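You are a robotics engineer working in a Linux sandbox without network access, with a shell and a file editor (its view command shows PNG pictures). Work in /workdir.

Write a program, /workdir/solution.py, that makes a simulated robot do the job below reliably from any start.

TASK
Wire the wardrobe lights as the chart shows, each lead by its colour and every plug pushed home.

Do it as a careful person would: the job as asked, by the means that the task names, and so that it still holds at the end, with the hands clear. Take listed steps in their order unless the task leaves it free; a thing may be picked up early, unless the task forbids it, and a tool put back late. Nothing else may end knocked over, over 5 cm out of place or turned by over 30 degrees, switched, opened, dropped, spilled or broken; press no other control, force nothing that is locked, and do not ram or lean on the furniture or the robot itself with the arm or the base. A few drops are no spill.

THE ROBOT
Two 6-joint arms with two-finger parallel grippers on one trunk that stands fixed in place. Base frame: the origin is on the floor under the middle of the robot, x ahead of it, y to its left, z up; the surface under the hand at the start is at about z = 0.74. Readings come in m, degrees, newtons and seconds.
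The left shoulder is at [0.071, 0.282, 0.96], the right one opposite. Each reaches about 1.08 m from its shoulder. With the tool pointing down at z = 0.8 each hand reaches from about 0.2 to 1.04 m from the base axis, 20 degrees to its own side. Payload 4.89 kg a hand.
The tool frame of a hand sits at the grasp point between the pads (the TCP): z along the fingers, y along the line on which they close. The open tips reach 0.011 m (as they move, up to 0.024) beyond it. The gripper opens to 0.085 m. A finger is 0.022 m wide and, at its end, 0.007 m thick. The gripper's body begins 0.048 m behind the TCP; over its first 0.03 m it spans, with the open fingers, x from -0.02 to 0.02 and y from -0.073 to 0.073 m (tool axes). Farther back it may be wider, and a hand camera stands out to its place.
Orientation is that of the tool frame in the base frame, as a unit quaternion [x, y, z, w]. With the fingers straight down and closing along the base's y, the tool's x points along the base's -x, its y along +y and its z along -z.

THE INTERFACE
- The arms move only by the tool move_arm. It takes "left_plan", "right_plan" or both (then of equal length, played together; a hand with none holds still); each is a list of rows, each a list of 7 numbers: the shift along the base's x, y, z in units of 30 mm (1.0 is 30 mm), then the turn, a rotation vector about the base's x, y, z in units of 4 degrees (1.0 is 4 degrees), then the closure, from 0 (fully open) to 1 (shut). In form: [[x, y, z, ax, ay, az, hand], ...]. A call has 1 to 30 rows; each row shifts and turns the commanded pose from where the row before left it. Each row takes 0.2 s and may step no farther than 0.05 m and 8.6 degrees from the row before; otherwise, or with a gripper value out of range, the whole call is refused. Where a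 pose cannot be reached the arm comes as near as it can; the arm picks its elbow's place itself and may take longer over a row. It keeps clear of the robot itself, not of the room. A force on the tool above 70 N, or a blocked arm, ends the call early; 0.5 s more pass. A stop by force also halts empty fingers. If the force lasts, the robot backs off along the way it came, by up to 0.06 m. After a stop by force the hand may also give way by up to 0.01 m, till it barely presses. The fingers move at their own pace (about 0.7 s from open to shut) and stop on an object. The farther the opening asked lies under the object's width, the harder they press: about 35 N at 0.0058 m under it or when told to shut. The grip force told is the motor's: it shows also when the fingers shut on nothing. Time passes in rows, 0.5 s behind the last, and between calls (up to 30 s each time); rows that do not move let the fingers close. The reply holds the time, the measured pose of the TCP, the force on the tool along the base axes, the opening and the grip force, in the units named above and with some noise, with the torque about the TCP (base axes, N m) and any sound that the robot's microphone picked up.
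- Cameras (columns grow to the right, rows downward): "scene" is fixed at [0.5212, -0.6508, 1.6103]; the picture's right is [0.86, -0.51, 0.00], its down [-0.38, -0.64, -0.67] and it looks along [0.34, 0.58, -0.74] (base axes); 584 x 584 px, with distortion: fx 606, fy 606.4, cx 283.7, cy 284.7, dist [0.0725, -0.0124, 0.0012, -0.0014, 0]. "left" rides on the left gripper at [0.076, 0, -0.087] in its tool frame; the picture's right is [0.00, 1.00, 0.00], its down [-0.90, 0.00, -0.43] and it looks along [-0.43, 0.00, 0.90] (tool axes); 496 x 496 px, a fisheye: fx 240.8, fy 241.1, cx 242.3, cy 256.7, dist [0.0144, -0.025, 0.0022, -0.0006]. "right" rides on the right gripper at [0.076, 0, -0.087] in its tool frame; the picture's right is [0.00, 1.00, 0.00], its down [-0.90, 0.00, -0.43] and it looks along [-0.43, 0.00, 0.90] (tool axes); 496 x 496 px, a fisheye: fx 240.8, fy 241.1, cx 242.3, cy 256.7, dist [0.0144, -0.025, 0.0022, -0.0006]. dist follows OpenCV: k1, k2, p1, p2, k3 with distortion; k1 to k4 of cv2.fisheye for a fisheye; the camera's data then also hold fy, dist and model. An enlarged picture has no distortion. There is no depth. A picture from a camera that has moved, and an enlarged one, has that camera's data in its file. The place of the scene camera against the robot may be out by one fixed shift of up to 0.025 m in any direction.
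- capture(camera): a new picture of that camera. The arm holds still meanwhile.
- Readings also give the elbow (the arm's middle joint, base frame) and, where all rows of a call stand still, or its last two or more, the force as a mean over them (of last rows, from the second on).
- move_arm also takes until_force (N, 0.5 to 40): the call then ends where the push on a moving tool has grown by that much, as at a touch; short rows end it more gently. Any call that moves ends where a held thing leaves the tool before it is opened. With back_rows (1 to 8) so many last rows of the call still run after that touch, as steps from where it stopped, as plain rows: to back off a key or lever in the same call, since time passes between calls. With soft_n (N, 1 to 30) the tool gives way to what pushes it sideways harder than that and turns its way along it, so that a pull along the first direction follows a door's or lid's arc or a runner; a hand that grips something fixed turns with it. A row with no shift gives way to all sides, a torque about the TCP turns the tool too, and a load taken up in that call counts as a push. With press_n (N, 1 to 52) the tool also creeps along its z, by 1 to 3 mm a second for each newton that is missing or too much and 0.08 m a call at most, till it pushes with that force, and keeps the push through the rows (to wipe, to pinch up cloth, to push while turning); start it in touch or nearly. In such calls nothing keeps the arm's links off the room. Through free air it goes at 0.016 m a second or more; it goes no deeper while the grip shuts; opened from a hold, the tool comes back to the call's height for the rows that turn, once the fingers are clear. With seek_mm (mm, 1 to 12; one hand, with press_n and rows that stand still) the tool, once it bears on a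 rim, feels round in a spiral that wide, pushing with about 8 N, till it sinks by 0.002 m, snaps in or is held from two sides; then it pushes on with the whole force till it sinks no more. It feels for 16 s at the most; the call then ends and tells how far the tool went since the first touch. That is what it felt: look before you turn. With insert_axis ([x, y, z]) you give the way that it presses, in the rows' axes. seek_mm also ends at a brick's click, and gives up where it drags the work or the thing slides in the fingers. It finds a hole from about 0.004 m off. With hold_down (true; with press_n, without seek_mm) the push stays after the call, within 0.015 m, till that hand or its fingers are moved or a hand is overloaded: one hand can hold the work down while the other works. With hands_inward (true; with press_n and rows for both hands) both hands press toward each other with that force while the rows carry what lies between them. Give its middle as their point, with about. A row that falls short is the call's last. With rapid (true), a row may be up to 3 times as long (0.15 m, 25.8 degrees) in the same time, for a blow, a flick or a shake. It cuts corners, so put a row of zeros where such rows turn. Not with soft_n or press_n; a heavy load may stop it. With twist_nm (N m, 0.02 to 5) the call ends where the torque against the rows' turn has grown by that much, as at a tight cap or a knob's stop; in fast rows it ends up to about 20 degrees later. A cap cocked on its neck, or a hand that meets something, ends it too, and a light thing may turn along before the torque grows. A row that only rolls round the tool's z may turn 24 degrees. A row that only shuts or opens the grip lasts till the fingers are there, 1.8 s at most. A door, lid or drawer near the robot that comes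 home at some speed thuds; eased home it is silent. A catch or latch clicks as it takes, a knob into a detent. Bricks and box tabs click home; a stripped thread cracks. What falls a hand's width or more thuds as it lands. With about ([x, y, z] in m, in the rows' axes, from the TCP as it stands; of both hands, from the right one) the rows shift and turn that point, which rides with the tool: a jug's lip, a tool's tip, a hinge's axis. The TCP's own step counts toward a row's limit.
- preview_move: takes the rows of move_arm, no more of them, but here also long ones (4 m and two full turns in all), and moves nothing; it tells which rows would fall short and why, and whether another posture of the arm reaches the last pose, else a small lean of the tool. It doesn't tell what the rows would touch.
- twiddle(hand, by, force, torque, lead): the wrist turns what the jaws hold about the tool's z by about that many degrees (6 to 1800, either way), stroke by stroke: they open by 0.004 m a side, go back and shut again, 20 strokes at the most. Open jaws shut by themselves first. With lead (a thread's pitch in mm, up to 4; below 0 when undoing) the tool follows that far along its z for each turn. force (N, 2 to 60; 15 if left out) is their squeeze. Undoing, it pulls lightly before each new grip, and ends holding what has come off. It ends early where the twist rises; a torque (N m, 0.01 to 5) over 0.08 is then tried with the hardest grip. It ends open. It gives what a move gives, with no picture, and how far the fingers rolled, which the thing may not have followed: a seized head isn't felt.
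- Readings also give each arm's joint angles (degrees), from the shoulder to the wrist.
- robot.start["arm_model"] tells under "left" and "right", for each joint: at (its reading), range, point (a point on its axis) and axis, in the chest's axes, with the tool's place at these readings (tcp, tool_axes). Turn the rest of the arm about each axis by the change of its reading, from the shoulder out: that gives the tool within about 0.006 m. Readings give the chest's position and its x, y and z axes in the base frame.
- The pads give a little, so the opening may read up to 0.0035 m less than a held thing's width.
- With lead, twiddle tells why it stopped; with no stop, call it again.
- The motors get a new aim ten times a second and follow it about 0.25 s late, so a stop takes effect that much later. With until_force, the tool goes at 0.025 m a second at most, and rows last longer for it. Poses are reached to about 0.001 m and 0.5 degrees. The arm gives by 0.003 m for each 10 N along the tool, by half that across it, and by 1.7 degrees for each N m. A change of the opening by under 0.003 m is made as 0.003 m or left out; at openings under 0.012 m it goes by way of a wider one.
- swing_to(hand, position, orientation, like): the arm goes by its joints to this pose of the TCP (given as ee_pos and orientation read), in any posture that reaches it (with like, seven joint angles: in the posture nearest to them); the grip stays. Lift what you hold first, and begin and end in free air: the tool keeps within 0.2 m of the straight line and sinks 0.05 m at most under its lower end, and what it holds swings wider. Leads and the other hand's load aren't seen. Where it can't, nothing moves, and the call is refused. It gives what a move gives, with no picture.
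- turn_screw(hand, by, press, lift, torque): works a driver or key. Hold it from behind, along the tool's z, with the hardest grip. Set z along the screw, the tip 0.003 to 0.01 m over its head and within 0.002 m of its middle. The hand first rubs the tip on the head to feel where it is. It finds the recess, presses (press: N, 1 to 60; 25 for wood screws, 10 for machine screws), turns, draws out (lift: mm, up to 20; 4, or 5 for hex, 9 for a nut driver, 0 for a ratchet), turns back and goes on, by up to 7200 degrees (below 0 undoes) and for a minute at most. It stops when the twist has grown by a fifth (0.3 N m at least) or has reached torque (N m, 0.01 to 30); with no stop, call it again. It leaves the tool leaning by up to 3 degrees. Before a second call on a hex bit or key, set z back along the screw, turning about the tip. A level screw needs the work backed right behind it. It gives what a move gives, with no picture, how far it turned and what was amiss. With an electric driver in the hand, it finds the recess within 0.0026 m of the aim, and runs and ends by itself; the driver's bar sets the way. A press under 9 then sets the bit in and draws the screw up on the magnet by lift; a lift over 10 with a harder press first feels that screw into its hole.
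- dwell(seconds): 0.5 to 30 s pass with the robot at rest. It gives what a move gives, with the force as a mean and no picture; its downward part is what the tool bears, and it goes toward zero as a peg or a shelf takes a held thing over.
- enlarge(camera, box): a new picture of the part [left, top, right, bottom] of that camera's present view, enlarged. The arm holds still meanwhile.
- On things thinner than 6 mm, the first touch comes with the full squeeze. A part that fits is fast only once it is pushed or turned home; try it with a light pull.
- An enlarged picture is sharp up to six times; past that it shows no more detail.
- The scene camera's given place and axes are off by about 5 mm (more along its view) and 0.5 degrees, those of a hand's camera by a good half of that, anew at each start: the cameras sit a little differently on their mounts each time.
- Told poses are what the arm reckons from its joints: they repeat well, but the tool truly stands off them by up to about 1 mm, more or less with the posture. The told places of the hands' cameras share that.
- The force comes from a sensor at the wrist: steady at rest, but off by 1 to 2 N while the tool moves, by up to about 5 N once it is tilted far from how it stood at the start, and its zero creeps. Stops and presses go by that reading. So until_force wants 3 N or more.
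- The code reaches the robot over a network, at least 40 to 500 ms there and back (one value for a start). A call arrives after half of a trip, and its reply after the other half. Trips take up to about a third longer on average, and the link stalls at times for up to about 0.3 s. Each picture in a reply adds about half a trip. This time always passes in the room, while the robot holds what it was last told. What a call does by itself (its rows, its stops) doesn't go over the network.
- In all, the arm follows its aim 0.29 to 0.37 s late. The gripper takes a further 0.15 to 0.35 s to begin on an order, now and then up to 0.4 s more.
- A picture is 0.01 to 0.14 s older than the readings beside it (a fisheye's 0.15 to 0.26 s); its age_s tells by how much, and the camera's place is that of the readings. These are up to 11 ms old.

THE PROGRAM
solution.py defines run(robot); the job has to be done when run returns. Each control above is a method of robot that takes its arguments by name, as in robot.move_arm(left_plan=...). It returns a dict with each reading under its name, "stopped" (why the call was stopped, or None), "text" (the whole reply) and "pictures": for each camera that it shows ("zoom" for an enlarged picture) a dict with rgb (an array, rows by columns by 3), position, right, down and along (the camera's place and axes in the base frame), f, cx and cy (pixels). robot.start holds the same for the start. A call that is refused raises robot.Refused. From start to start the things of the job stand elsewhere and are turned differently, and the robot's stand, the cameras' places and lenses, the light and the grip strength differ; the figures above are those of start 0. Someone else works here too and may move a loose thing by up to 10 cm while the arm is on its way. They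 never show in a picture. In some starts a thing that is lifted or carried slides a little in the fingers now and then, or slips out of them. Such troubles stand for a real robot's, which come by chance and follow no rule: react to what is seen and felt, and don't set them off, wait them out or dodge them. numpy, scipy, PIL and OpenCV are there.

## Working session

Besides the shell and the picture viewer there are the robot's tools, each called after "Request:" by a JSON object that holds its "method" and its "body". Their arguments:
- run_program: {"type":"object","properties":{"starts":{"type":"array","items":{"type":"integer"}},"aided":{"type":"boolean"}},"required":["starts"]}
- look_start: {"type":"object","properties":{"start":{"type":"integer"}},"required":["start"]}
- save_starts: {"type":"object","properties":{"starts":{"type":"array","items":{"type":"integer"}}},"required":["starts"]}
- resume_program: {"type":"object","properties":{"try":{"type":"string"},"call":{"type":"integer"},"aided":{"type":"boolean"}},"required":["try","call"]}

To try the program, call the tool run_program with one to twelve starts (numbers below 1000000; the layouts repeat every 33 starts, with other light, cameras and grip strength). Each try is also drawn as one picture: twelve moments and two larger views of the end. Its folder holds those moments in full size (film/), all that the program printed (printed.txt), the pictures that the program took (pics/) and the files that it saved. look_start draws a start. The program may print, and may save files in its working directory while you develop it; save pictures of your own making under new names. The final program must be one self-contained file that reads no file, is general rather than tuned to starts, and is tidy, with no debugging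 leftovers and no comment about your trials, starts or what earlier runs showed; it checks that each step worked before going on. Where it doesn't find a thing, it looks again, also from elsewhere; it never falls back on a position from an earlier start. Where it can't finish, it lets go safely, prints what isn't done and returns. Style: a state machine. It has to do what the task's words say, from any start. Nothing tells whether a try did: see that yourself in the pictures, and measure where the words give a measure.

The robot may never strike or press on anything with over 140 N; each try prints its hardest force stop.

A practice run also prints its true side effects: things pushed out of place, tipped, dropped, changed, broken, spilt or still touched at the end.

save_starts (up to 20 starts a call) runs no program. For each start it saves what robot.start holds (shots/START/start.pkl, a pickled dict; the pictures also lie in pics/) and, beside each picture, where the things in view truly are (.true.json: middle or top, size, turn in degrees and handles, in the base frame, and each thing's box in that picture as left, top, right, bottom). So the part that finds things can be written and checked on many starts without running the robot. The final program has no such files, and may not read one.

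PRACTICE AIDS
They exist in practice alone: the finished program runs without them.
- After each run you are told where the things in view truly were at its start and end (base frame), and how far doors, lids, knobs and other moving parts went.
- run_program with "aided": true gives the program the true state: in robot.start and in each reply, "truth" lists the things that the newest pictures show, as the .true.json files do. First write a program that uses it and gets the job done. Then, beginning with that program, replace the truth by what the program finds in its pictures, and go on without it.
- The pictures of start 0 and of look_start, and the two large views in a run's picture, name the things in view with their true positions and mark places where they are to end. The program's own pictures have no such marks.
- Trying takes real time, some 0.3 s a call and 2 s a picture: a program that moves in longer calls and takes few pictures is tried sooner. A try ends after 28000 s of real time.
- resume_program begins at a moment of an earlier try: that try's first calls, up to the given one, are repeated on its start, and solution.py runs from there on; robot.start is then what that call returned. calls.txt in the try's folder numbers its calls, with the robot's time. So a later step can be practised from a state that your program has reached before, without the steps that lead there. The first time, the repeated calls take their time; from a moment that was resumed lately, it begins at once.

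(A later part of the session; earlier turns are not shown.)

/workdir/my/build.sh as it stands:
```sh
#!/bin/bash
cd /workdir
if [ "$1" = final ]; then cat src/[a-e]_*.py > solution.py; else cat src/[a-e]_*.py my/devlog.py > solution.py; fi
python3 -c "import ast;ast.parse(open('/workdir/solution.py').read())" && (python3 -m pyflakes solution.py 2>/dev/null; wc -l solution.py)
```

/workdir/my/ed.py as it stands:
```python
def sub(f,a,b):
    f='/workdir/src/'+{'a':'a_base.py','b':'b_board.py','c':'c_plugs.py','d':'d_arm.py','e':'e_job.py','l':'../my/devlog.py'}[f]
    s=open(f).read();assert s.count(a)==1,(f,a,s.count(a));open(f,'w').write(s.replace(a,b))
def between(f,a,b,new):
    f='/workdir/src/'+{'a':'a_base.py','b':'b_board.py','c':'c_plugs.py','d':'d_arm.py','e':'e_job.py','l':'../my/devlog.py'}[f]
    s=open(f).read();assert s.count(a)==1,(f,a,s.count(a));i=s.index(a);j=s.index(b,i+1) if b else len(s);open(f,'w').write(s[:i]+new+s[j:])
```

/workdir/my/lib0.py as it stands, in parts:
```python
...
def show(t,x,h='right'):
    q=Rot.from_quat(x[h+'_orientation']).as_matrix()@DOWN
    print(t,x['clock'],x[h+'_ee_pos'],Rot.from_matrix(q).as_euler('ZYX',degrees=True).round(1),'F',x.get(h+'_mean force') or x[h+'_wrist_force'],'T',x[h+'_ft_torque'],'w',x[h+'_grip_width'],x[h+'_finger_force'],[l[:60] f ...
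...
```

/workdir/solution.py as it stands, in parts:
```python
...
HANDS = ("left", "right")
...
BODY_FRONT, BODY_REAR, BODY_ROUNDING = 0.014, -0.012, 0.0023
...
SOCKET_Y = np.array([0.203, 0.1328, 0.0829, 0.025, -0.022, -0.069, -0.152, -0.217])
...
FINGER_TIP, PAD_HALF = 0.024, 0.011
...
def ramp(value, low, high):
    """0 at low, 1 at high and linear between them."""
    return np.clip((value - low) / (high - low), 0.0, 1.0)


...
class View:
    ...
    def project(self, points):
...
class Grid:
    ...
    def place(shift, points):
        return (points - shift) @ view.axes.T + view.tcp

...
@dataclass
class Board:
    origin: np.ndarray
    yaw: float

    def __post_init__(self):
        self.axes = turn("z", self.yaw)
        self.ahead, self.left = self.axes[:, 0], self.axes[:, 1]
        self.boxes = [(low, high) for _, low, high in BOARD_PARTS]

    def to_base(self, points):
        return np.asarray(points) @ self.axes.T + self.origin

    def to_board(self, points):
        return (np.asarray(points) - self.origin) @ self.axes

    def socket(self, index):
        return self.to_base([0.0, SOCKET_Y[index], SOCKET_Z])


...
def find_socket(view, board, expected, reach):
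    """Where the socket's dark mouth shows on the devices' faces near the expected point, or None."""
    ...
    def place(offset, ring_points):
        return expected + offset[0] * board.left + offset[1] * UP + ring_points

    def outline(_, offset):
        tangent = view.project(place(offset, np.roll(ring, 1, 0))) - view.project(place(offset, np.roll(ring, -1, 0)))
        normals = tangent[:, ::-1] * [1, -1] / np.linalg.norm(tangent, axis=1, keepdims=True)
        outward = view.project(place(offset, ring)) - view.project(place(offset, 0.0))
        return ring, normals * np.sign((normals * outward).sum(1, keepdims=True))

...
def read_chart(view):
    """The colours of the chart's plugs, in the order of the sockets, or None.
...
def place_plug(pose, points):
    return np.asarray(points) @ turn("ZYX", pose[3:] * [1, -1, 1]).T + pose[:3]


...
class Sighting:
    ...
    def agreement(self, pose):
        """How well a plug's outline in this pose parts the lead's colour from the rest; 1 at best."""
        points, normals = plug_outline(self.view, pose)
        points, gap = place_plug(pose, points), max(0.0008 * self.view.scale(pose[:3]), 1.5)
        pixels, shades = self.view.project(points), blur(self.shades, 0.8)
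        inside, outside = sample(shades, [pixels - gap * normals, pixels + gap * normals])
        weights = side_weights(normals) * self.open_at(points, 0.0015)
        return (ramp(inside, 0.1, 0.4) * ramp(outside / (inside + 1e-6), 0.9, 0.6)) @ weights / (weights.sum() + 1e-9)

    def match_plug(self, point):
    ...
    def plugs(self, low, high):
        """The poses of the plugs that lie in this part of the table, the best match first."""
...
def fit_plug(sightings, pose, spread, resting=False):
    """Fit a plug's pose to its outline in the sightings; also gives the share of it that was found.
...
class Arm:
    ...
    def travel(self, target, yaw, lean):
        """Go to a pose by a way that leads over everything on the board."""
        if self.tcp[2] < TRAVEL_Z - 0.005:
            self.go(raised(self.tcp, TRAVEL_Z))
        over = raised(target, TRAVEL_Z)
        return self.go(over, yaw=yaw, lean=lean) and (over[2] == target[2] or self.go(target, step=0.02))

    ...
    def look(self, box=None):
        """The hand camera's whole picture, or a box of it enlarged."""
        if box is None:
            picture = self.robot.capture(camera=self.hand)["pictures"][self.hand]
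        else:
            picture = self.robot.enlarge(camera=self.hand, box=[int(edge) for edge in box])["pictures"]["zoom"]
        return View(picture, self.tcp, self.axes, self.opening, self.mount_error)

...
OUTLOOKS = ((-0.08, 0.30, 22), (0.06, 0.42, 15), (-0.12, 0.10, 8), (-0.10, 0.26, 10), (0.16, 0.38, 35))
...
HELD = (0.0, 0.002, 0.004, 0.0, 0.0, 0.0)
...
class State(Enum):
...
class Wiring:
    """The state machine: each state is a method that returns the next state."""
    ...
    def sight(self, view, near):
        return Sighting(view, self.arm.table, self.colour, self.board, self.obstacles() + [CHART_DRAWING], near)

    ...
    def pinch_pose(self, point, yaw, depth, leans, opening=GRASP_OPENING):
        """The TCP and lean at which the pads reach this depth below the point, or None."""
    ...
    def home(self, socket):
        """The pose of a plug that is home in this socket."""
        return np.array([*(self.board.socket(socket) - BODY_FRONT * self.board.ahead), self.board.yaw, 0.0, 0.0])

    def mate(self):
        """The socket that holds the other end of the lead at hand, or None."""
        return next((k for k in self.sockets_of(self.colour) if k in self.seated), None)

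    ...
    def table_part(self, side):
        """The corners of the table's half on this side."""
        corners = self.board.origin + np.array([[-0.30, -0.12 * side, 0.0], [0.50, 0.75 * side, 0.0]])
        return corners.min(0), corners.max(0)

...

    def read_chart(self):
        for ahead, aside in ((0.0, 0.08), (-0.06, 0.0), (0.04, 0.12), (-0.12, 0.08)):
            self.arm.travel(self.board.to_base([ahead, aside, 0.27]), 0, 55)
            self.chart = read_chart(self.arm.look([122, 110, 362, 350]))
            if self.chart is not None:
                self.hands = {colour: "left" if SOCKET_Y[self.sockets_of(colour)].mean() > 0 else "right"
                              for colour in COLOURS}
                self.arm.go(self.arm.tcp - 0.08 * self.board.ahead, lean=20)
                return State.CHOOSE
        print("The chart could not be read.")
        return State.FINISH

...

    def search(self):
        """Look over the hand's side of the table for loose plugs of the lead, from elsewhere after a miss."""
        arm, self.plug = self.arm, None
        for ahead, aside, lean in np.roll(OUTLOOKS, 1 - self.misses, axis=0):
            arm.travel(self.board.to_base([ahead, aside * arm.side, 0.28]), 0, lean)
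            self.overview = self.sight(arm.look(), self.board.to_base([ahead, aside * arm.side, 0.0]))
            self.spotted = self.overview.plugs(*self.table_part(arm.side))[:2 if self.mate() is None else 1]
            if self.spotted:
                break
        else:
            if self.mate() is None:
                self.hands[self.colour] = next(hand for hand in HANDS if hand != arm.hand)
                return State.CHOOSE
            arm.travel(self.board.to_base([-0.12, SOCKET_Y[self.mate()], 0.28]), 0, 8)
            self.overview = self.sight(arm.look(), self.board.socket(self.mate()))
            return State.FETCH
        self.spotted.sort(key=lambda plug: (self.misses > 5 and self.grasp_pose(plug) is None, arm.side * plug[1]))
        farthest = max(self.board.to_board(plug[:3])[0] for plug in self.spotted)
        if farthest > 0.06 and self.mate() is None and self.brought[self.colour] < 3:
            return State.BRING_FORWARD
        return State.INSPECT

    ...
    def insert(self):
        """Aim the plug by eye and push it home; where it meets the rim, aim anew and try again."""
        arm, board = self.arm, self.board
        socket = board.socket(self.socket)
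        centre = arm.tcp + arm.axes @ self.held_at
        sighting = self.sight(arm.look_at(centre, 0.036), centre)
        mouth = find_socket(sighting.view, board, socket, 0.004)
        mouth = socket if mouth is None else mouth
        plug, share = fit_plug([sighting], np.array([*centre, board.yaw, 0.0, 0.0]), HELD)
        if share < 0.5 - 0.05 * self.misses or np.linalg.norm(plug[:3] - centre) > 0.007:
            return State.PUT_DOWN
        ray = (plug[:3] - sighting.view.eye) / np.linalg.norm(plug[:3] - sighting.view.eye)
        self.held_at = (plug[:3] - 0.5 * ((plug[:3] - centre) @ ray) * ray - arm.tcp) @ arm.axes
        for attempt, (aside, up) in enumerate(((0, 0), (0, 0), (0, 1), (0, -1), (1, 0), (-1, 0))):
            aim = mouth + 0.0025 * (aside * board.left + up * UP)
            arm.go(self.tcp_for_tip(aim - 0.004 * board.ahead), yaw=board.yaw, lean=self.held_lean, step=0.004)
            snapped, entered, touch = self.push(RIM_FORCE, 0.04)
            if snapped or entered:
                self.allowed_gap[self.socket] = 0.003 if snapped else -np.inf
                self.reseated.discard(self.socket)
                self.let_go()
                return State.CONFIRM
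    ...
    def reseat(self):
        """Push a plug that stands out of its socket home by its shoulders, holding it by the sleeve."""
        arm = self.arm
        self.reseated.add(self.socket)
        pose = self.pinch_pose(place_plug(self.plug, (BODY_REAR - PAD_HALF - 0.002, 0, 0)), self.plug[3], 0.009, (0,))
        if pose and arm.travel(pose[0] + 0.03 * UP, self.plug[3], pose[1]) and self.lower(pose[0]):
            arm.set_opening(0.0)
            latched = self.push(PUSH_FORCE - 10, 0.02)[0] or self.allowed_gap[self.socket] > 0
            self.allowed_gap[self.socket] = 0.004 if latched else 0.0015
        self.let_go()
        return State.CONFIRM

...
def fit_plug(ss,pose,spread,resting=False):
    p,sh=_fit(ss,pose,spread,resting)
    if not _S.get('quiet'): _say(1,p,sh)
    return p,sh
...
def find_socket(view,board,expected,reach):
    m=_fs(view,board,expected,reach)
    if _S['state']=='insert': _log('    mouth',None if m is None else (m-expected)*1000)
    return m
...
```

```bash
cd /workdir && cat > /tmp/e4.py <<'E'
exec(open('my/ed.py').read())
between('e','    def search(self):','        self.spotted.sort(','''    def search(self):
        """Look over the hand's side of the table from place to place until the lead's loose plugs show."""
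        arm, loose = self.arm, 2 if self.mate() is None else 1
        self.plug, self.spotted = None, []
        for ahead, aside, lean in np.roll(OUTLOOKS, 1 - self.misses, axis=0):
            arm.travel(self.board.to_base([ahead, aside * arm.side, 0.28]), 0, lean)
            overview = self.sight(arm.look(), self.board.to_base([ahead, aside * arm.side, 0.0]))
            spotted = overview.plugs(*self.table_part(arm.side))[:loose]
            if len(spotted) > len(self.spotted):
                self.overview, self.spotted = overview, spotted
            if len(spotted) == loose:
                break
        if not self.spotted and self.mate() is None:
            self.hands[self.colour] = next(hand for hand in HANDS if hand != arm.hand)
            return State.CHOOSE
        if not self.spotted:
            arm.travel(self.board.to_base([-0.12, SOCKET_Y[self.mate()], 0.28]), 0, 8)
            self.overview = self.sight(arm.look(), self.board.socket(self.mate()))
            return State.FETCH
''')
sub('e','self.brought[self.colour] < 3:','self.brought[self.colour] < len(OUTLOOKS):')
between('e','        mouth = find_socket(sighting.view, board, socket, 0.004)','        ray = (plug[:3]','''        mouth = find_socket(sighting.view, board, socket, 0.004)
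        plug, share = fit_plug([sighting], np.array([*centre, board.yaw, 0.0, 0.0]), HELD)
        # A plug that is held askew hides the socket or matches badly; after many misses it is tried all the same.
        askew = (mouth is None and self.misses < 6) or share < 0.5 - 0.05 * self.misses
        if askew or np.linalg.norm(plug[:3] - centre) > 0.007:
            return State.PUT_DOWN
        mouth = socket if mouth is None else mouth
''')
sub('e','''    def read_chart(self):
''','''    def read_chart(self):
        """Read which colour goes into which socket, and give each lead to the hand on its sockets' side."""
''')
sub('e','''        pose = self.pinch_pose(place_plug(self.plug, (BODY_REAR - PAD_HALF - 0.002, 0, 0)), self.plug[3], 0.009, (0,))
''','''        sleeve = place_plug(self.plug, (BODY_REAR - PAD_HALF - 0.002, 0, 0))
        pose = self.pinch_pose(sleeve, self.plug[3], 0.009, (0,))
''')
sub('b','''        tangent = view.project(place(offset, np.roll(ring, 1, 0))) - view.project(place(offset, np.roll(ring, -1, 0)))
        normals = tangent[:, ::-1] * [1, -1] / np.linalg.norm(tangent, axis=1, keepdims=True)
        outward = view.project(place(offset, ring)) - view.project(place(offset, 0.0))
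''','''        pixels = view.project(place(offset, ring))
        tangent = np.roll(pixels, 1, 0) - np.roll(pixels, -1, 0)
        normals = tangent[:, ::-1] * [1, -1] / np.linalg.norm(tangent, axis=1, keepdims=True)
        outward = pixels - view.project(place(offset, 0.0))
''')
sub('c','''        return (ramp(inside, 0.1, 0.4) * ramp(outside / (inside + 1e-6), 0.9, 0.6)) @ weights / (weights.sum() + 1e-9)
''','''        parted = ramp(inside, 0.1, 0.4) * ramp(outside / (inside + 1e-6), 0.9, 0.6)
        return parted @ weights / (weights.sum() + 1e-9)
''')
sub('b','''class Board:
    origin''','''class Board:
    """Where the board stands: the origin of its frame, and its yaw."""

    origin''')
E
python3 /tmp/e4.py && my/build.sh final && awk 'length>118{print FNR": "length}' solution.py; sed -n '/^# -* the job/,$p' solution.py | sed -n '1,75p;175,300p'
```

```text
1375 solution.py
# ---------------------------------------------------------------- the job

GRASP_OPENING = 0.026
CARRY_HEIGHT = 0.08
STANDOFF = 0.012
GUARD_FORCE, RIM_FORCE, PUSH_FORCE = 8.0, 22.0, 45.0
ARM_STIFFNESS = 2800.0
TRIES_PER_ROUND, MOST_TRIES = 8, 32
CORD_LEANS = (8, 20, 30)

# Where a hand looks over its side of the table from: ahead and aside of the board, and its lean.
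OUTLOOKS = ((-0.08, 0.30, 22), (0.06, 0.42, 15), (-0.12, 0.10, 8), (-0.10, 0.26, 10), (0.16, 0.38, 35))

# How far each part of a plug's pose may lie from what is expected.
LYING = (0.004, 0.004, 0.0, 8.0, 0.0, 12.0)
HELD = (0.0, 0.002, 0.004, 0.0, 0.0, 0.0)
AT_SOCKET = (0.004, 0.001, 0.0, 1.0, 0.0, 5.0)


class State(Enum):
    SURVEY = auto()
    CALIBRATE = auto()
    READ_CHART = auto()
    CHOOSE = auto()
    SEARCH = auto()
    BRING_FORWARD = auto()
    INSPECT = auto()
    FETCH = auto()
    GRASP = auto()
    CARRY = auto()
    INSERT = auto()
    PUT_DOWN = auto()
    CONFIRM = auto()
    RESEAT = auto()
    UNPLUG = auto()
    REVIEW = auto()
    FINISH = auto()
    DONE = auto()


class Wiring:
    """The state machine: each state is a method that returns the next state."""

    def __init__(self, robot):
        self.robot = robot
        self.arms = {hand: Arm(robot, hand) for hand in HANDS}
        self.arm = self.arms["left"]
        self.board = self.chart = None
        self.order, self.hands, self.postponed = [], {}, set()
        self.tries, self.brought = dict.fromkeys(COLOURS, 0), dict.fromkeys(COLOURS, 0)
        self.seated, self.reseated, self.reviewed = set(), set(), set()
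        self.allowed_gap = {}
        self.socket = self.colour = None
        self.misses, self.pinched = 0, []
        self.overview, self.spotted = None, []
        self.plug = self.sighting = None
        self.held_at = self.held_lean = None

    def run(self):
        state = State.SURVEY
        while state is not State.DONE:
            try:
                state = getattr(self, state.name.lower())()
            except self.robot.Refused as refusal:
                print(f"The robot refused an order in {state.name}: {refusal}")
                state = State.DONE if state is State.FINISH else State.FINISH

    # ------------------------------------------------------------ helpers

    def use(self, hand):
        """Work with this hand, with the other one out of its way."""
        for arm in self.arms.values():
            if arm.hand != hand:
                self.park(arm)
        self.arm = self.arms[hand]
                self.use(arm.hand)
                arm.mount_error = np.zeros(3)
                for aside in (0.0, 0.06, -0.06):
                    arm.travel(self.board.to_base([-0.16 + back, aside, 0.11]), 0, 5)
                    error, share = find_mount_error(arm.look([142, 220, 342, 420]), arm.table)
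                    if share > 0.75:
                        arm.mount_error = error
                        break
                for aside in (0.05, 0.17):
                    arm.travel(self.board.to_base([-0.06 - back, aside * arm.side, 0.13]), 0, 25)
                    views.append(arm.look([117, 131, 367, 381]))
            board = refine_board(self.board, views)
            if board is not None and all(arm.mount_error.any() for arm in self.arms.values()):
                self.board = board
                return State.READ_CHART
        print("The sockets could not be located.")
        return State.FINISH

    def read_chart(self):
        """Read which colour goes into which socket, and give each lead to the hand on its sockets' side."""
        for ahead, aside in ((0.0, 0.08), (-0.06, 0.0), (0.04, 0.12), (-0.12, 0.08)):
            self.arm.travel(self.board.to_base([ahead, aside, 0.27]), 0, 55)
            self.chart = read_chart(self.arm.look([122, 110, 362, 350]))
            if self.chart is not None:
                self.hands = {colour: "left" if SOCKET_Y[self.sockets_of(colour)].mean() > 0 else "right"
                              for colour in COLOURS}
                self.arm.go(self.arm.tcp - 0.08 * self.board.ahead, lean=20)
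                return State.CHOOSE
        print("The chart could not be read.")
        return State.FINISH

    # ------------------------------------------------------------ getting hold of a plug

    def choose(self):
        """Take the next empty socket: of a lead's two, first the one farther from its hand."""
        for colour in sorted(self.order, key=lambda colour: self.tries[colour] // TRIES_PER_ROUND):
            empty = [k for k in self.sockets_of(colour) if k not in self.seated]
            if empty and self.tries[colour] < MOST_TRIES:
                if colour != self.colour:
                    self.misses, self.pinched = 0, []
                self.use(self.hands[colour])
                self.socket, self.colour = min(empty, key=lambda k: self.arm.side * SOCKET_Y[k]), colour
                self.tries[colour] += 1
                self.misses += 1
                self.reviewed.clear()
                self.arm.set_opening(GRASP_OPENING)
                return State.SEARCH
        return State.REVIEW

    def search(self):
        """Look over the hand's side of the table from place to place until the lead's loose plugs show."""
        arm, loose = self.arm, 2 if self.mate() is None else 1
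        self.plug, self.spotted = None, []
        for ahead, aside, lean in np.roll(OUTLOOKS, 1 - self.misses, axis=0):
            arm.travel(self.board.to_base([ahead, aside * arm.side, 0.28]), 0, lean)
            overview = self.sight(arm.look(), self.board.to_base([ahead, aside * arm.side, 0.0]))
            spotted = overview.plugs(*self.table_part(arm.side))[:loose]
            if len(spotted) > len(self.spotted):
                self.overview, self.spotted = overview, spotted
            if len(spotted) == loose:
                break
        if not self.spotted and self.mate() is None:
            self.hands[self.colour] = next(hand for hand in HANDS if hand != arm.hand)
            return State.CHOOSE
        if not self.spotted:
            arm.travel(self.board.to_base([-0.12, SOCKET_Y[self.mate()], 0.28]), 0, 8)
            self.overview = self.sight(arm.look(), self.board.socket(self.mate()))
            return State.FETCH
        self.spotted.sort(key=lambda plug: (self.misses > 5 and self.grasp_pose(plug) is None, arm.side * plug[1]))
        farthest = max(self.board.to_board(plug[:3])[0] for plug in self.spotted)
        if farthest > 0.06 and self.mate() is None and self.brought[self.colour] < len(OUTLOOKS):
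            return State.BRING_FORWARD
        return State.INSPECT

    def bring_forward(self):
        """Draw a lead that lies beside or behind the board to the front, by the middle of its cord."""
        self.brought[self.colour] += 1
        grip = self.pinch_cord(self.spotted[-1], CORD_LENGTH / 2)
        if grip is None:
            self.misses += 1
        else:
            self.drag(self.board.to_base([-0.20, 0.40 * self.arm.side, 0.0]), 90 * self.arm.side - grip[1])
        return State.SEARCH

    def inspect(self):
        """Look at a spotted plug from close by, and decide whether the hand can take it."""
        stuck = self.misses % 3 == 0
        for spot in self.spotted:
            self.sighting = self.look_down_on(spot[:3], 0.09)
            plugs = self.sighting.plugs(spot[:3] - 0.12, spot[:3] + 0.12) if self.sighting else []
            if plugs:
                nearest = min(plugs, key=lambda plug: np.linalg.norm(plug[:3] - spot[:3]))
                self.plug, share = fit_plug([self.sighting], nearest, LYING, resting=True)
                if share > 0.4:
                    break
        else:
            self.plug = self.spotted[0]
            return State.FETCH if stuck or self.grasp_pose(self.plug) is None else State.CHOOSE
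        crowded = self.sighting.clutter(self.plug[None, :3], self.plug[3:4], 0.011)[0] > 0.28
        if crowded and self.colour not in self.postponed:
            self.postponed.add(self.colour)
            self.order.sort(key=lambda colour: colour == self.colour)
            return State.CHOOSE
        awkward = self.grasp_pose(self.plug) is None or (crowded and self.misses % 3 == 1)
        return State.FETCH if stuck or awkward else State.GRASP

    def fetch(self):
        """Draw a plug that can't be seen or taken into the open by its cord."""
        grip = self.pinch_cord(self.plug, 0.03)
        if grip is not None:
            way, towards = grip
            loose = self.arm.tcp + way * heading(towards) if self.plug is None else self.plug[:3]
            place = self.drag_target(loose, way)
            self.drag(place, np.clip(bearing(loose - place), -70, 70) - towards)
        return State.CHOOSE

    def drag_target(self, loose, way):
        """Where to take the cord so that the plug, this far along it, trails into the open."""
        board, side, mate = self.board, self.arm.side, self.mate()
        places = board.to_base([(ahead, aside * side, 0.0) for ahead in np.arange(-0.20, -0.08, 0.02)
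                                for aside in np.arange(-0.14, 0.48, 0.02)])
        pull = (places - loose) * [1, 1, 0]
        lengths = np.linalg.norm(pull, axis=1) + 1e-6
        moved = np.maximum(lengths - way + PLUG_TAIL, 0)
        ends = board.to_board(loose + pull * (moved / lengths)[:, None]) * [1, 1, 0] + SOCKET_Z * UP
        room = np.minimum(box_distance(ends, self.obstacles()), 0.08)
```

```bash
cd /workdir && python3 - <<'E'
import glob,re,numpy as np
S=[]
for f in sorted(glob.glob('runs/01[1456]_*/log.txt')):
    st=''
    for l in open(f):
        if not l.startswith(' '): st=l
        elif st.startswith('confirm') and l.startswith('    fit'):
            sh=float(re.findall(r'\] (\d\.\d+)',l)[0]);S.append(sh)
            if sh<0.66: print(f[5:-8],st.strip()[:24],l.strip()[:80])
print(len(S),np.percentile(S,[0,1,5,50]))
E
```

```text
800 [0.75   0.8298 0.86   0.94  ]
```

```bash
cd /workdir && cat > /tmp/e5.py <<'E'
exec(open('my/ed.py').read())
sub('e','''        self.order, self.hands, self.postponed = [], {}, set()
''','''        # By lead: the order of work, the hand that takes it, and the attempts that it has had.
        self.order, self.hands, self.postponed = [], {}, set()
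''')
sub('e','''        self.seated, self.reseated, self.reviewed = set(), set(), set()
''','''        # By socket: how its plug stands, and how far out that may seem to be and still count as home.
        self.seated, self.reseated, self.reviewed = set(), set(), set()
''')
sub('e','''        self.socket = self.colour = None
''','''        # The plug at hand: the attempts and pinches spent on it, what was seen of it, and how it is held.
        self.socket = self.colour = None
''')
sub('e','''class State(Enum):
''','''class State(Enum):
    """The steps of the job; each is a method of Wiring."""

''')
E
python3 /tmp/e5.py && my/build.sh final && cp solution.py my/final_v1.py && grep -n -i "truth\|open(\|pickle\|debug\|trial\b.*#\|start [0-9]" solution.py; head -12 solution.py; tail -22 solution.py
```

```text
1380 solution.py
"""Wire the wardrobe lights: read the chart, then plug each lead in, end by end.

Lengths are in metres and angles in degrees. A hand's attitude is (yaw, lean): at (0, 0) the
fingers point down and the hand's camera is on the robot's side; lean tips the fingers ahead.
"""
from dataclasses import dataclass
from enum import Enum, auto
from itertools import product

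import cv2
import numpy as np
from scipy.optimize import least_squares
        if not due:
            return State.FINISH
        self.socket, self.colour = due[0], self.chart[due[0]]
        self.reviewed.add(self.socket)
        self.use(self.hands[self.colour])
        return State.CONFIRM

    def finish(self):
        """Let go, take both hands clear and tell how the job stands."""
        if self.holds_plug():
            self.put_down()
        for arm in self.arms.values():
            arm.set_opening(GRASP_OPENING)
            self.park(arm)
        empty = [k + 1 for k in range(len(SOCKET_Y)) if k not in self.seated]
        print(f"Not done: no plug is home in sockets {empty}, counted from the left." if empty
              else "All eight plugs are home.")
        return State.DONE


def run(robot):
    Wiring(robot).run()
```

Request:
{"method": "run_program", "body": {"starts": [1001,1002,1003,1004,1005,1006,1007,1008,1009,1010,1011,1012]}}

```text
start 1001: the program ran to its end; ended at 702 s after 339 calls; force stops 0; side effects: none; picture: runs/017_start1001/film.png
truly, at the start (base frame, m): red lead middle [0.945, 0.366, 0.745]; red plug middle [0.996, 0.395, 0.746], turned -70.0 degrees; red plug middle [1.045, 0.259, 0.746], turned -70.0 degrees; black lead middle [0.75, 0.41, 0.743]; black plug middle [0.881, 0.414, 0.746], turned -122.0 degrees; black plug middle [0.806, 0.291, 0.746], turned -122.0 degrees; yellow lead middle [0.712, -0.328, 0.743]; yellow plug middle [0.77, -0.21, 0.746], turned -59.0 degrees; yellow plug middle [0.843, -0.334, 0.747], turned -59.0 degrees; blue lead middle [0.924, -0.282, 0.743]; blue plug middle [1.058, -0.229, 0.746], turned -117.0 degrees; blue plug middle [0.993, -0.357, 0.746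], turned -117.0 degrees
truly, at the end (base frame, m): red lead middle [0.786, 0.282, 0.757]; red plug middle [0.846, 0.255, 0.77], turned -90.0 degrees; red plug middle [0.846, 0.185, 0.77], turned -89.0 degrees; black lead middle [0.735, 0.101, 0.754]; black plug middle [0.846, 0.135, 0.77], turned -90.0 degrees; black plug middle [0.846, 0.077, 0.77], turned -90.0 degrees; yellow lead middle [0.741, -0.069, 0.752]; yellow plug middle [0.846, 0.03, 0.77], turned -90.0 degrees; yellow plug middle [0.845, -0.165, 0.769], turned -90.0 degrees; blue lead middle [0.749, -0.094, 0.757]; blue plug middle [0.846, -0.017, 0.77], turned -90.0 degrees; blue plug middle [0.846, -0.1, 0.77], turned -89.0 degrees
All eight plugs are home.

start 1002: the program ran to its end; ended at 647 s after 320 calls; force stops 0; side effects: none; picture: runs/017_start1002/film.png
truly, at the start (base frame, m): red lead middle [0.811, 0.362, 0.743]; red plug middle [0.895, 0.436, 0.746], turned -82.0 degrees; red plug middle [0.914, 0.293, 0.746], turned -82.0 degrees; black lead middle [0.652, 0.402, 0.743]; black plug middle [0.781, 0.423, 0.747], turned -114.0 degrees; black plug middle [0.723, 0.291, 0.746], turned -114.0 degrees; yellow lead middle [0.633, -0.195, 0.743]; yellow plug middle [0.765, -0.199, 0.746], turned -125.0 degrees; yellow plug middle [0.682, -0.317, 0.746], turned -125.0 degrees; blue lead middle [0.799, -0.342, 0.743]; blue plug middle [0.903, -0.261, 0.746], turned -85.0 degrees; blue plug middle [0.915, -0.405, 0.746], turned -85.0 degrees
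truly, at the end (base frame, m): red lead middle [0.7, 0.172, 0.755]; red plug middle [0.796, 0.205, 0.77], turned -90.0 degrees; red plug middle [0.796, 0.135, 0.77], turned -90.0 degrees; black lead middle [0.685, 0.053, 0.754]; black plug middle [0.796, 0.085, 0.77], turned -90.0 degrees; black plug middle [0.796, 0.027, 0.77], turned -90.0 degrees; yellow lead middle [0.691, -0.117, 0.753]; yellow plug middle [0.796, -0.02, 0.77], turned -90.0 degrees; yellow plug middle [0.796, -0.215, 0.77], turned -90.0 degrees; blue lead middle [0.685, -0.106, 0.755]; blue plug middle [0.796, -0.067, 0.77], turned -90.0 degrees; blue plug middle [0.796, -0.15, 0.77], turned -90.0 degrees
All eight plugs are home.

start 1003: the program ran to its end; ended at 831 s after 446 calls; force stops 0; side effects: none; picture: runs/017_start1003/film.png
truly, at the start (base frame, m): red lead middle [0.826, 0.357, 0.743]; red plug middle [0.958, 0.361, 0.746], turned -122.0 degrees; red plug middle [0.883, 0.238, 0.746], turned -122.0 degrees; black lead middle [0.605, 0.276, 0.743]; black plug middle [0.662, 0.386, 0.746], turned -55.0 degrees; black plug middle [0.744, 0.268, 0.746], turned -56.0 degrees; yellow lead middle [0.473, -0.347, 0.739]; yellow plug middle [0.586, -0.279, 0.746], turned -92.0 degrees; yellow plug middle [0.581, -0.423, 0.746], turned -92.0 degrees; blue lead middle [0.803, -0.427, 0.743]; blue plug middle [0.874, -0.316, 0.746], turned -66.0 degrees; blue plug middle [0.933, -0.448, 0.746], turned -66.0 degrees
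truly, at the end (base frame, m): red lead middle [0.584, 0.166, 0.754]; red plug middle [0.696, 0.205, 0.77], turned -90.0 degrees; red plug middle [0.696, 0.135, 0.77], turned -90.0 degrees; black lead middle [0.592, 0.056, 0.78]; black plug middle [0.696, 0.027, 0.77], turned -90.0 degrees; black plug middle [0.696, 0.085, 0.77], turned -168.0 degrees; yellow lead middle [0.591, -0.118, 0.753]; yellow plug middle [0.696, -0.02, 0.77], turned -90.0 degrees; yellow plug middle [0.696, -0.215, 0.77], turned -90.0 degrees; blue lead middle [0.585, -0.107, 0.754]; blue plug middle [0.696, -0.067, 0.77], turned -90.0 degrees; blue plug middle [0.695, -0.15, 0.769], turned -90.0 degrees
All eight plugs are home.

start 1004: the program ran to its end; ended at 902 s after 405 calls; force stops 0; side effects: none; picture: runs/017_start1004/film.png
truly, at the start (base frame, m): red lead middle [0.8, 0.421, 0.743]; red plug middle [0.902, 0.503, 0.746], turned -84.0 degrees; red plug middle [0.919, 0.36, 0.746], turned -87.0 degrees; black lead middle [0.682, 0.38, 0.743]; black plug middle [0.738, 0.498, 0.746], turned -58.0 degrees; black plug middle [0.814, 0.376, 0.747], turned -59.0 degrees; yellow lead middle [0.639, -0.114, 0.743]; yellow plug middle [0.764, -0.07, 0.746], turned -104.0 degrees; yellow plug middle [0.73, -0.21, 0.746], turned -104.0 degrees; blue lead middle [0.932, -0.219, 0.743]; blue plug middle [1.064, -0.219, 0.746], turned -123.0 degrees; blue plug middle [0.985, -0.339, 0.746], turned -123.0 degrees
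truly, at the end (base frame, m): red lead middle [0.685, 0.268, 0.755]; red plug middle [0.795, 0.305, 0.77], turned -90.0 degrees; red plug middle [0.796, 0.235, 0.77], turned -90.0 degrees; black lead middle [0.686, 0.153, 0.754]; black plug middle [0.796, 0.185, 0.77], turned -90.0 degrees; black plug middle [0.796, 0.127, 0.77], turned -90.0 degrees; yellow lead middle [0.691, -0.017, 0.752]; yellow plug middle [0.796, 0.08, 0.77], turned -90.0 degrees; yellow plug middle [0.795, -0.115, 0.769], turned -90.0 degrees; blue lead middle [0.685, -0.007, 0.754]; blue plug middle [0.796, 0.033, 0.77], turned -90.0 degrees; blue plug middle [0.796, -0.05, 0.77], turned -90.0 degrees
All eight plugs are home.

start 1005: the program ran to its end; ended at 640 s after 316 calls; force stops 0; side effects: none; picture: runs/017_start1005/film.png
truly, at the start (base frame, m): red lead middle [0.861, 0.45, 0.743]; red plug middle [0.971, 0.521, 0.746], turned -90.0 degrees; red plug middle [0.971, 0.377, 0.746], turned -90.0 degrees; black lead middle [0.708, 0.418, 0.743]; black plug middle [0.831, 0.466, 0.746], turned -102.0 degrees; black plug middle [0.801, 0.325, 0.746], turned -102.0 degrees; yellow lead middle [0.677, -0.289, 0.743]; yellow plug middle [0.738, -0.172, 0.746], turned -61.0 degrees; yellow plug middle [0.808, -0.298, 0.746], turned -61.0 degrees; blue lead middle [0.997, -0.381, 0.743]; blue plug middle [1.113, -0.318, 0.746], turned -95.0 degrees; blue plug middle [1.102, -0.462, 0.746], turned -95.0 degrees
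truly, at the end (base frame, m): red lead middle [0.735, 0.168, 0.754]; red plug middle [0.846, 0.205, 0.77], turned -90.0 degrees; red plug middle [0.846, 0.135, 0.77], turned -90.0 degrees; black lead middle [0.735, 0.058, 0.753]; black plug middle [0.846, 0.085, 0.77], turned -90.0 degrees; black plug middle [0.846, 0.027, 0.77], turned -90.0 degrees; yellow lead middle [0.741, -0.117, 0.753]; yellow plug middle [0.846, -0.02, 0.77], turned -90.0 degrees; yellow plug middle [0.846, -0.215, 0.77], turned -90.0 degrees; blue lead middle [0.735, -0.106, 0.755]; blue plug middle [0.846, -0.067, 0.77], turned -90.0 degrees; blue plug middle [0.846, -0.15, 0.77], turned -90.0 degrees
All eight plugs are home.

start 1006: the program ran to its end; ended at 641 s after 336 calls; force stops 0; side effects: none; picture: runs/017_start1006/film.png
truly, at the start (base frame, m): red lead middle [0.859, 0.22, 0.743]; red plug middle [0.888, 0.281, 0.746], turned -51.0 degrees; red plug middle [0.979, 0.169, 0.746], turned -51.0 degrees; black lead middle [0.587, 0.29, 0.741]; black plug middle [0.67, 0.393, 0.746], turned -72.0 degrees; black plug middle [0.714, 0.256, 0.746], turned -72.0 degrees; yellow lead middle [0.663, -0.412, 0.743]; yellow plug middle [0.783, -0.356, 0.746], turned -98.0 degrees; yellow plug middle [0.763, -0.498, 0.746], turned -98.0 degrees; blue lead middle [0.892, -0.387, 0.743]; blue plug middle [1.022, -0.362, 0.746], turned -112.0 degrees; blue plug middle [0.968, -0.495, 0.746], turned -112.0 degrees
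truly, at the end (base frame, m): red lead middle [0.733, 0.163, 0.754]; red plug middle [0.796, 0.155, 0.77], turned -90.0 degrees; red plug middle [0.796, 0.085, 0.77], turned -90.0 degrees; black lead middle [0.686, 0.002, 0.754]; black plug middle [0.796, 0.035, 0.77], turned -90.0 degrees; black plug middle [0.796, -0.023, 0.77], turned -90.0 degrees; yellow lead middle [0.691, -0.167, 0.753]; yellow plug middle [0.796, -0.07, 0.77], turned -90.0 degrees; yellow plug middle [0.796, -0.265, 0.77], turned -90.0 degrees; blue lead middle [0.685, -0.156, 0.755]; blue plug middle [0.796, -0.117, 0.77], turned -90.0 degrees; blue plug middle [0.796, -0.2, 0.77], turned -90.0 degrees
All eight plugs are home.

start 1007: the program ran to its end; ended at 711 s after 330 calls; force stops 0; side effects: none; picture: runs/017_start1007/film.png
truly, at the start (base frame, m): red lead middle [0.773, 0.432, 0.743]; red plug middle [0.848, 0.541, 0.746], turned -68.0 degrees; red plug middle [0.903, 0.407, 0.746], turned -68.0 degrees; black lead middle [0.572, 0.423, 0.743]; black plug middle [0.696, 0.465, 0.747], turned -104.0 degrees; black plug middle [0.661, 0.326, 0.746], turned -104.0 degrees; yellow lead middle [0.551, -0.259, 0.743]; yellow plug middle [0.679, -0.231, 0.746], turned -111.0 degrees; yellow plug middle [0.628, -0.366, 0.746], turned -111.0 degrees; blue lead middle [0.97, -0.254, 0.745]; blue plug middle [1.086, -0.166, 0.746], turned -94.0 degrees; blue plug middle [1.065, -0.301, 0.746], turned -91.0 degrees
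truly, at the end (base frame, m): red lead middle [0.585, 0.217, 0.754]; red plug middle [0.696, 0.255, 0.77], turned -90.0 degrees; red plug middle [0.696, 0.185, 0.77], turned -90.0 degrees; black lead middle [0.585, 0.102, 0.754]; black plug middle [0.696, 0.135, 0.77], turned -90.0 degrees; black plug middle [0.696, 0.077, 0.77], turned -90.0 degrees; yellow lead middle [0.591, -0.067, 0.753]; yellow plug middle [0.695, 0.03, 0.769], turned -90.0 degrees; yellow plug middle [0.696, -0.165, 0.77], turned -90.0 degrees; blue lead middle [0.591, -0.085, 0.758]; blue plug middle [0.696, -0.017, 0.77], turned -90.0 degrees; blue plug middle [0.696, -0.1, 0.769], turned -90.0 degrees
All eight plugs are home.

start 1008: the program ran to its end; ended at 737 s after 321 calls; force stops 0; side effects: none; picture: runs/017_start1008/film.png
truly, at the start (base frame, m): red lead middle [0.815, 0.437, 0.743]; red plug middle [0.904, 0.535, 0.746], turned -75.0 degrees; red plug middle [0.941, 0.396, 0.746], turned -75.0 degrees; black lead middle [0.561, 0.366, 0.742]; black plug middle [0.67, 0.438, 0.746], turned -90.0 degrees; black plug middle [0.671, 0.294, 0.746], turned -90.0 degrees; yellow lead middle [0.618, -0.261, 0.743]; yellow plug middle [0.735, -0.199, 0.746], turned -95.0 degrees; yellow plug middle [0.722, -0.343, 0.746], turned -95.0 degrees; blue lead middle [0.864, -0.34, 0.743]; blue plug middle [0.919, -0.221, 0.746], turned -58.0 degrees; blue plug middle [0.996, -0.342, 0.746], turned -58.0 degrees
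truly, at the end (base frame, m): red lead middle [0.635, 0.267, 0.754]; red plug middle [0.746, 0.305, 0.77], turned -90.0 degrees; red plug middle [0.746, 0.235, 0.77], turned -90.0 degrees; black lead middle [0.635, 0.152, 0.754]; black plug middle [0.746, 0.185, 0.769], turned -90.0 degrees; black plug middle [0.746, 0.127, 0.77], turned -90.0 degrees; yellow lead middle [0.641, -0.017, 0.753]; yellow plug middle [0.746, 0.08, 0.77], turned -90.0 degrees; yellow plug middle [0.746, -0.115, 0.77], turned -90.0 degrees; blue lead middle [0.635, -0.006, 0.755]; blue plug middle [0.746, 0.033, 0.77], turned -90.0 degrees; blue plug middle [0.746, -0.05, 0.77], turned -90.0 degrees
All eight plugs are home.

start 1009: the program ran to its end; ended at 663 s after 323 calls; force stops 0; side effects: none; picture: runs/017_start1009/film.png
truly, at the start (base frame, m): red lead middle [0.789, 0.385, 0.743]; red plug middle [0.902, 0.453, 0.746], turned -92.0 degrees; red plug middle [0.896, 0.309, 0.746], turned -92.0 degrees; black lead middle [0.515, 0.361, 0.742]; black plug middle [0.577, 0.478, 0.746], turned -61.0 degrees; black plug middle [0.647, 0.352, 0.746], turned -61.0 degrees; yellow lead middle [0.524, -0.157, 0.743]; yellow plug middle [0.65, -0.118, 0.746], turned -106.0 degrees; yellow plug middle [0.61, -0.256, 0.746], turned -106.0 degrees; blue lead middle [0.917, -0.335, 0.743]; blue plug middle [0.979, -0.218, 0.746], turned -61.0 degrees; blue plug middle [1.049, -0.344, 0.746], turned -61.0 degrees
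truly, at the end (base frame, m): red lead middle [0.585, 0.217, 0.754]; red plug middle [0.696, 0.255, 0.77], turned -90.0 degrees; red plug middle [0.696, 0.185, 0.77], turned -90.0 degrees; black lead middle [0.586, 0.102, 0.754]; black plug middle [0.696, 0.135, 0.77], turned -90.0 degrees; black plug middle [0.696, 0.077, 0.77], turned -90.0 degrees; yellow lead middle [0.591, -0.067, 0.753]; yellow plug middle [0.696, 0.03, 0.77], turned -90.0 degrees; yellow plug middle [0.696, -0.165, 0.77], turned -90.0 degrees; blue lead middle [0.585, -0.056, 0.755]; blue plug middle [0.696, -0.017, 0.77], turned -90.0 degrees; blue plug middle [0.696, -0.1, 0.77], turned -90.0 degrees
All eight plugs are home.

start 1010: the program ran to its end; ended at 725 s after 340 calls; force stops 0; side effects: none; picture: runs/017_start1010/film.png
truly, at the start (base frame, m): red lead middle [0.813, 0.479, 0.743]; red plug middle [0.889, 0.557, 0.746], turned -76.0 degrees; red plug middle [0.925, 0.417, 0.746], turned -76.0 degrees; black lead middle [0.66, 0.481, 0.743]; black plug middle [0.775, 0.546, 0.747], turned -94.0 degrees; black plug middle [0.766, 0.402, 0.746], turned -94.0 degrees; yellow lead middle [0.803, -0.32, 0.743]; yellow plug middle [0.844, -0.194, 0.746], turned -52.0 degrees; yellow plug middle [0.933, -0.306, 0.746], turned -53.0 degrees; blue lead middle [0.872, -0.298, 0.744]; blue plug middle [0.932, -0.18, 0.746], turned -61.0 degrees; blue plug middle [1.003, -0.305, 0.746], turned -58.0 degrees
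truly, at the end (base frame, m): red lead middle [0.701, 0.281, 0.754]; red plug middle [0.796, 0.305, 0.77], turned -90.0 degrees; red plug middle [0.796, 0.235, 0.77], turned -90.0 degrees; black lead middle [0.685, 0.154, 0.754]; black plug middle [0.796, 0.185, 0.77], turned -90.0 degrees; black plug middle [0.796, 0.127, 0.77], turned -90.0 degrees; yellow lead middle [0.691, -0.018, 0.753]; yellow plug middle [0.796, 0.08, 0.77], turned -90.0 degrees; yellow plug middle [0.796, -0.115, 0.77], turned -90.0 degrees; blue lead middle [0.685, -0.005, 0.755]; blue plug middle [0.795, 0.033, 0.77], turned -91.0 degrees; blue plug middle [0.796, -0.05, 0.77], turned -90.0 degrees
All eight plugs are home.

start 1011: the program ran to its end; ended at 737 s after 327 calls; force stops 0; side effects: none; picture: runs/017_start1011/film.png
truly, at the start (base frame, m): red lead middle [0.943, 0.464, 0.743]; red plug middle [0.983, 0.589, 0.746], turned -51.0 degrees; red plug middle [1.074, 0.477, 0.746], turned -51.0 degrees; black lead middle [0.644, 0.45, 0.742]; black plug middle [0.731, 0.548, 0.746], turned -75.0 degrees; black plug middle [0.769, 0.409, 0.746], turned -75.0 degrees; yellow lead middle [0.669, -0.303, 0.743]; yellow plug middle [0.741, -0.192, 0.746], turned -66.0 degrees; yellow plug middle [0.799, -0.324, 0.746], turned -66.0 degrees; blue lead middle [0.923, -0.28, 0.743]; blue plug middle [1.053, -0.259, 0.746], turned -114.0 degrees; blue plug middle [0.995, -0.391, 0.746], turned -114.0 degrees
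truly, at the end (base frame, m): red lead middle [0.735, 0.266, 0.753]; red plug middle [0.846, 0.305, 0.769], turned -90.0 degrees; red plug middle [0.846, 0.235, 0.77], turned -90.0 degrees; black lead middle [0.736, 0.152, 0.754]; black plug middle [0.846, 0.185, 0.77], turned -90.0 degrees; black plug middle [0.846, 0.127, 0.77], turned -90.0 degrees; yellow lead middle [0.741, -0.017, 0.753]; yellow plug middle [0.846, 0.08, 0.77], turned -90.0 degrees; yellow plug middle [0.846, -0.115, 0.769], turned -90.0 degrees; blue lead middle [0.735, -0.006, 0.755]; blue plug middle [0.846, 0.033, 0.77], turned -90.0 degrees; blue plug middle [0.846, -0.05, 0.77], turned -90.0 degrees
All eight plugs are home.

start 1012: the program ran to its end; ended at 639 s after 342 calls; force stops 0; side effects: none; picture: runs/017_start1012/film.png
truly, at the start (base frame, m): red lead middle [0.892, 0.33, 0.743]; red plug middle [0.98, 0.352, 0.746], turned -93.0 degrees; red plug middle [0.971, 0.208, 0.746], turned -93.0 degrees; black lead middle [0.651, 0.354, 0.743]; black plug middle [0.777, 0.39, 0.746], turned -107.0 degrees; black plug middle [0.735, 0.252, 0.746], turned -107.0 degrees; yellow lead middle [0.552, -0.287, 0.742]; yellow plug middle [0.61, -0.168, 0.746], turned -59.0 degrees; yellow plug middle [0.684, -0.292, 0.746], turned -59.0 degrees; blue lead middle [0.814, -0.351, 0.743]; blue plug middle [0.928, -0.285, 0.746], turned -93.0 degrees; blue plug middle [0.921, -0.429, 0.746], turned -93.0 degrees
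truly, at the end (base frame, m): red lead middle [0.662, 0.276, 0.754]; red plug middle [0.746, 0.255, 0.77], turned -90.0 degrees; red plug middle [0.746, 0.185, 0.77], turned -90.0 degrees; black lead middle [0.637, 0.098, 0.753]; black plug middle [0.746, 0.135, 0.77], turned -90.0 degrees; black plug middle [0.745, 0.077, 0.769], turned -90.0 degrees; yellow lead middle [0.641, -0.067, 0.753]; yellow plug middle [0.745, 0.03, 0.769], turned -90.0 degrees; yellow plug middle [0.746, -0.165, 0.77], turned -90.0 degrees; blue lead middle [0.635, -0.056, 0.755]; blue plug middle [0.746, -0.017, 0.77], turned -90.0 degrees; blue plug middle [0.746, -0.1, 0.77], turned -90.0 degrees
All eight plugs are home.
```

```bash
cd /workdir && ls runs/017_start1003 runs/017_start1003/pics | tail -14; python3 - <<'E'
import cv2,glob,numpy as np
ims=[]
for d in sorted(glob.glob('runs/017_*')):
    f=sorted(glob.glob(d+'/film/*'))
    s=[x for x in f if 'scene' in x] or f
    im=cv2.resize(cv2.imread(s[-1]),(400,400),interpolation=cv2.INTER_AREA);cv2.putText(im,d[-4:],(4,18),0,0.6,(0,255,255),2);ims.append(im)
z=[cv2.resize(cv2.imread(x),(200,200),interpolation=cv2.INTER_AREA) for x in sorted(glob.glob('runs/017_start1003/pics/*.png'))[-8:]]
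cv2.imwrite('my/v.png',np.vstack([np.hstack(ims[i:i+4]) for i in(0,4,8)]+[np.hstack(z)]))
E
```

```text
481_zoom.json
481_zoom.png
483_zoom.json
483_zoom.png
485_zoom.json
485_zoom.png
488_zoom.json
488_zoom.png
491_zoom.json
491_zoom.png
493_zoom.json
493_zoom.png
495_zoom.json
495_zoom.png
```

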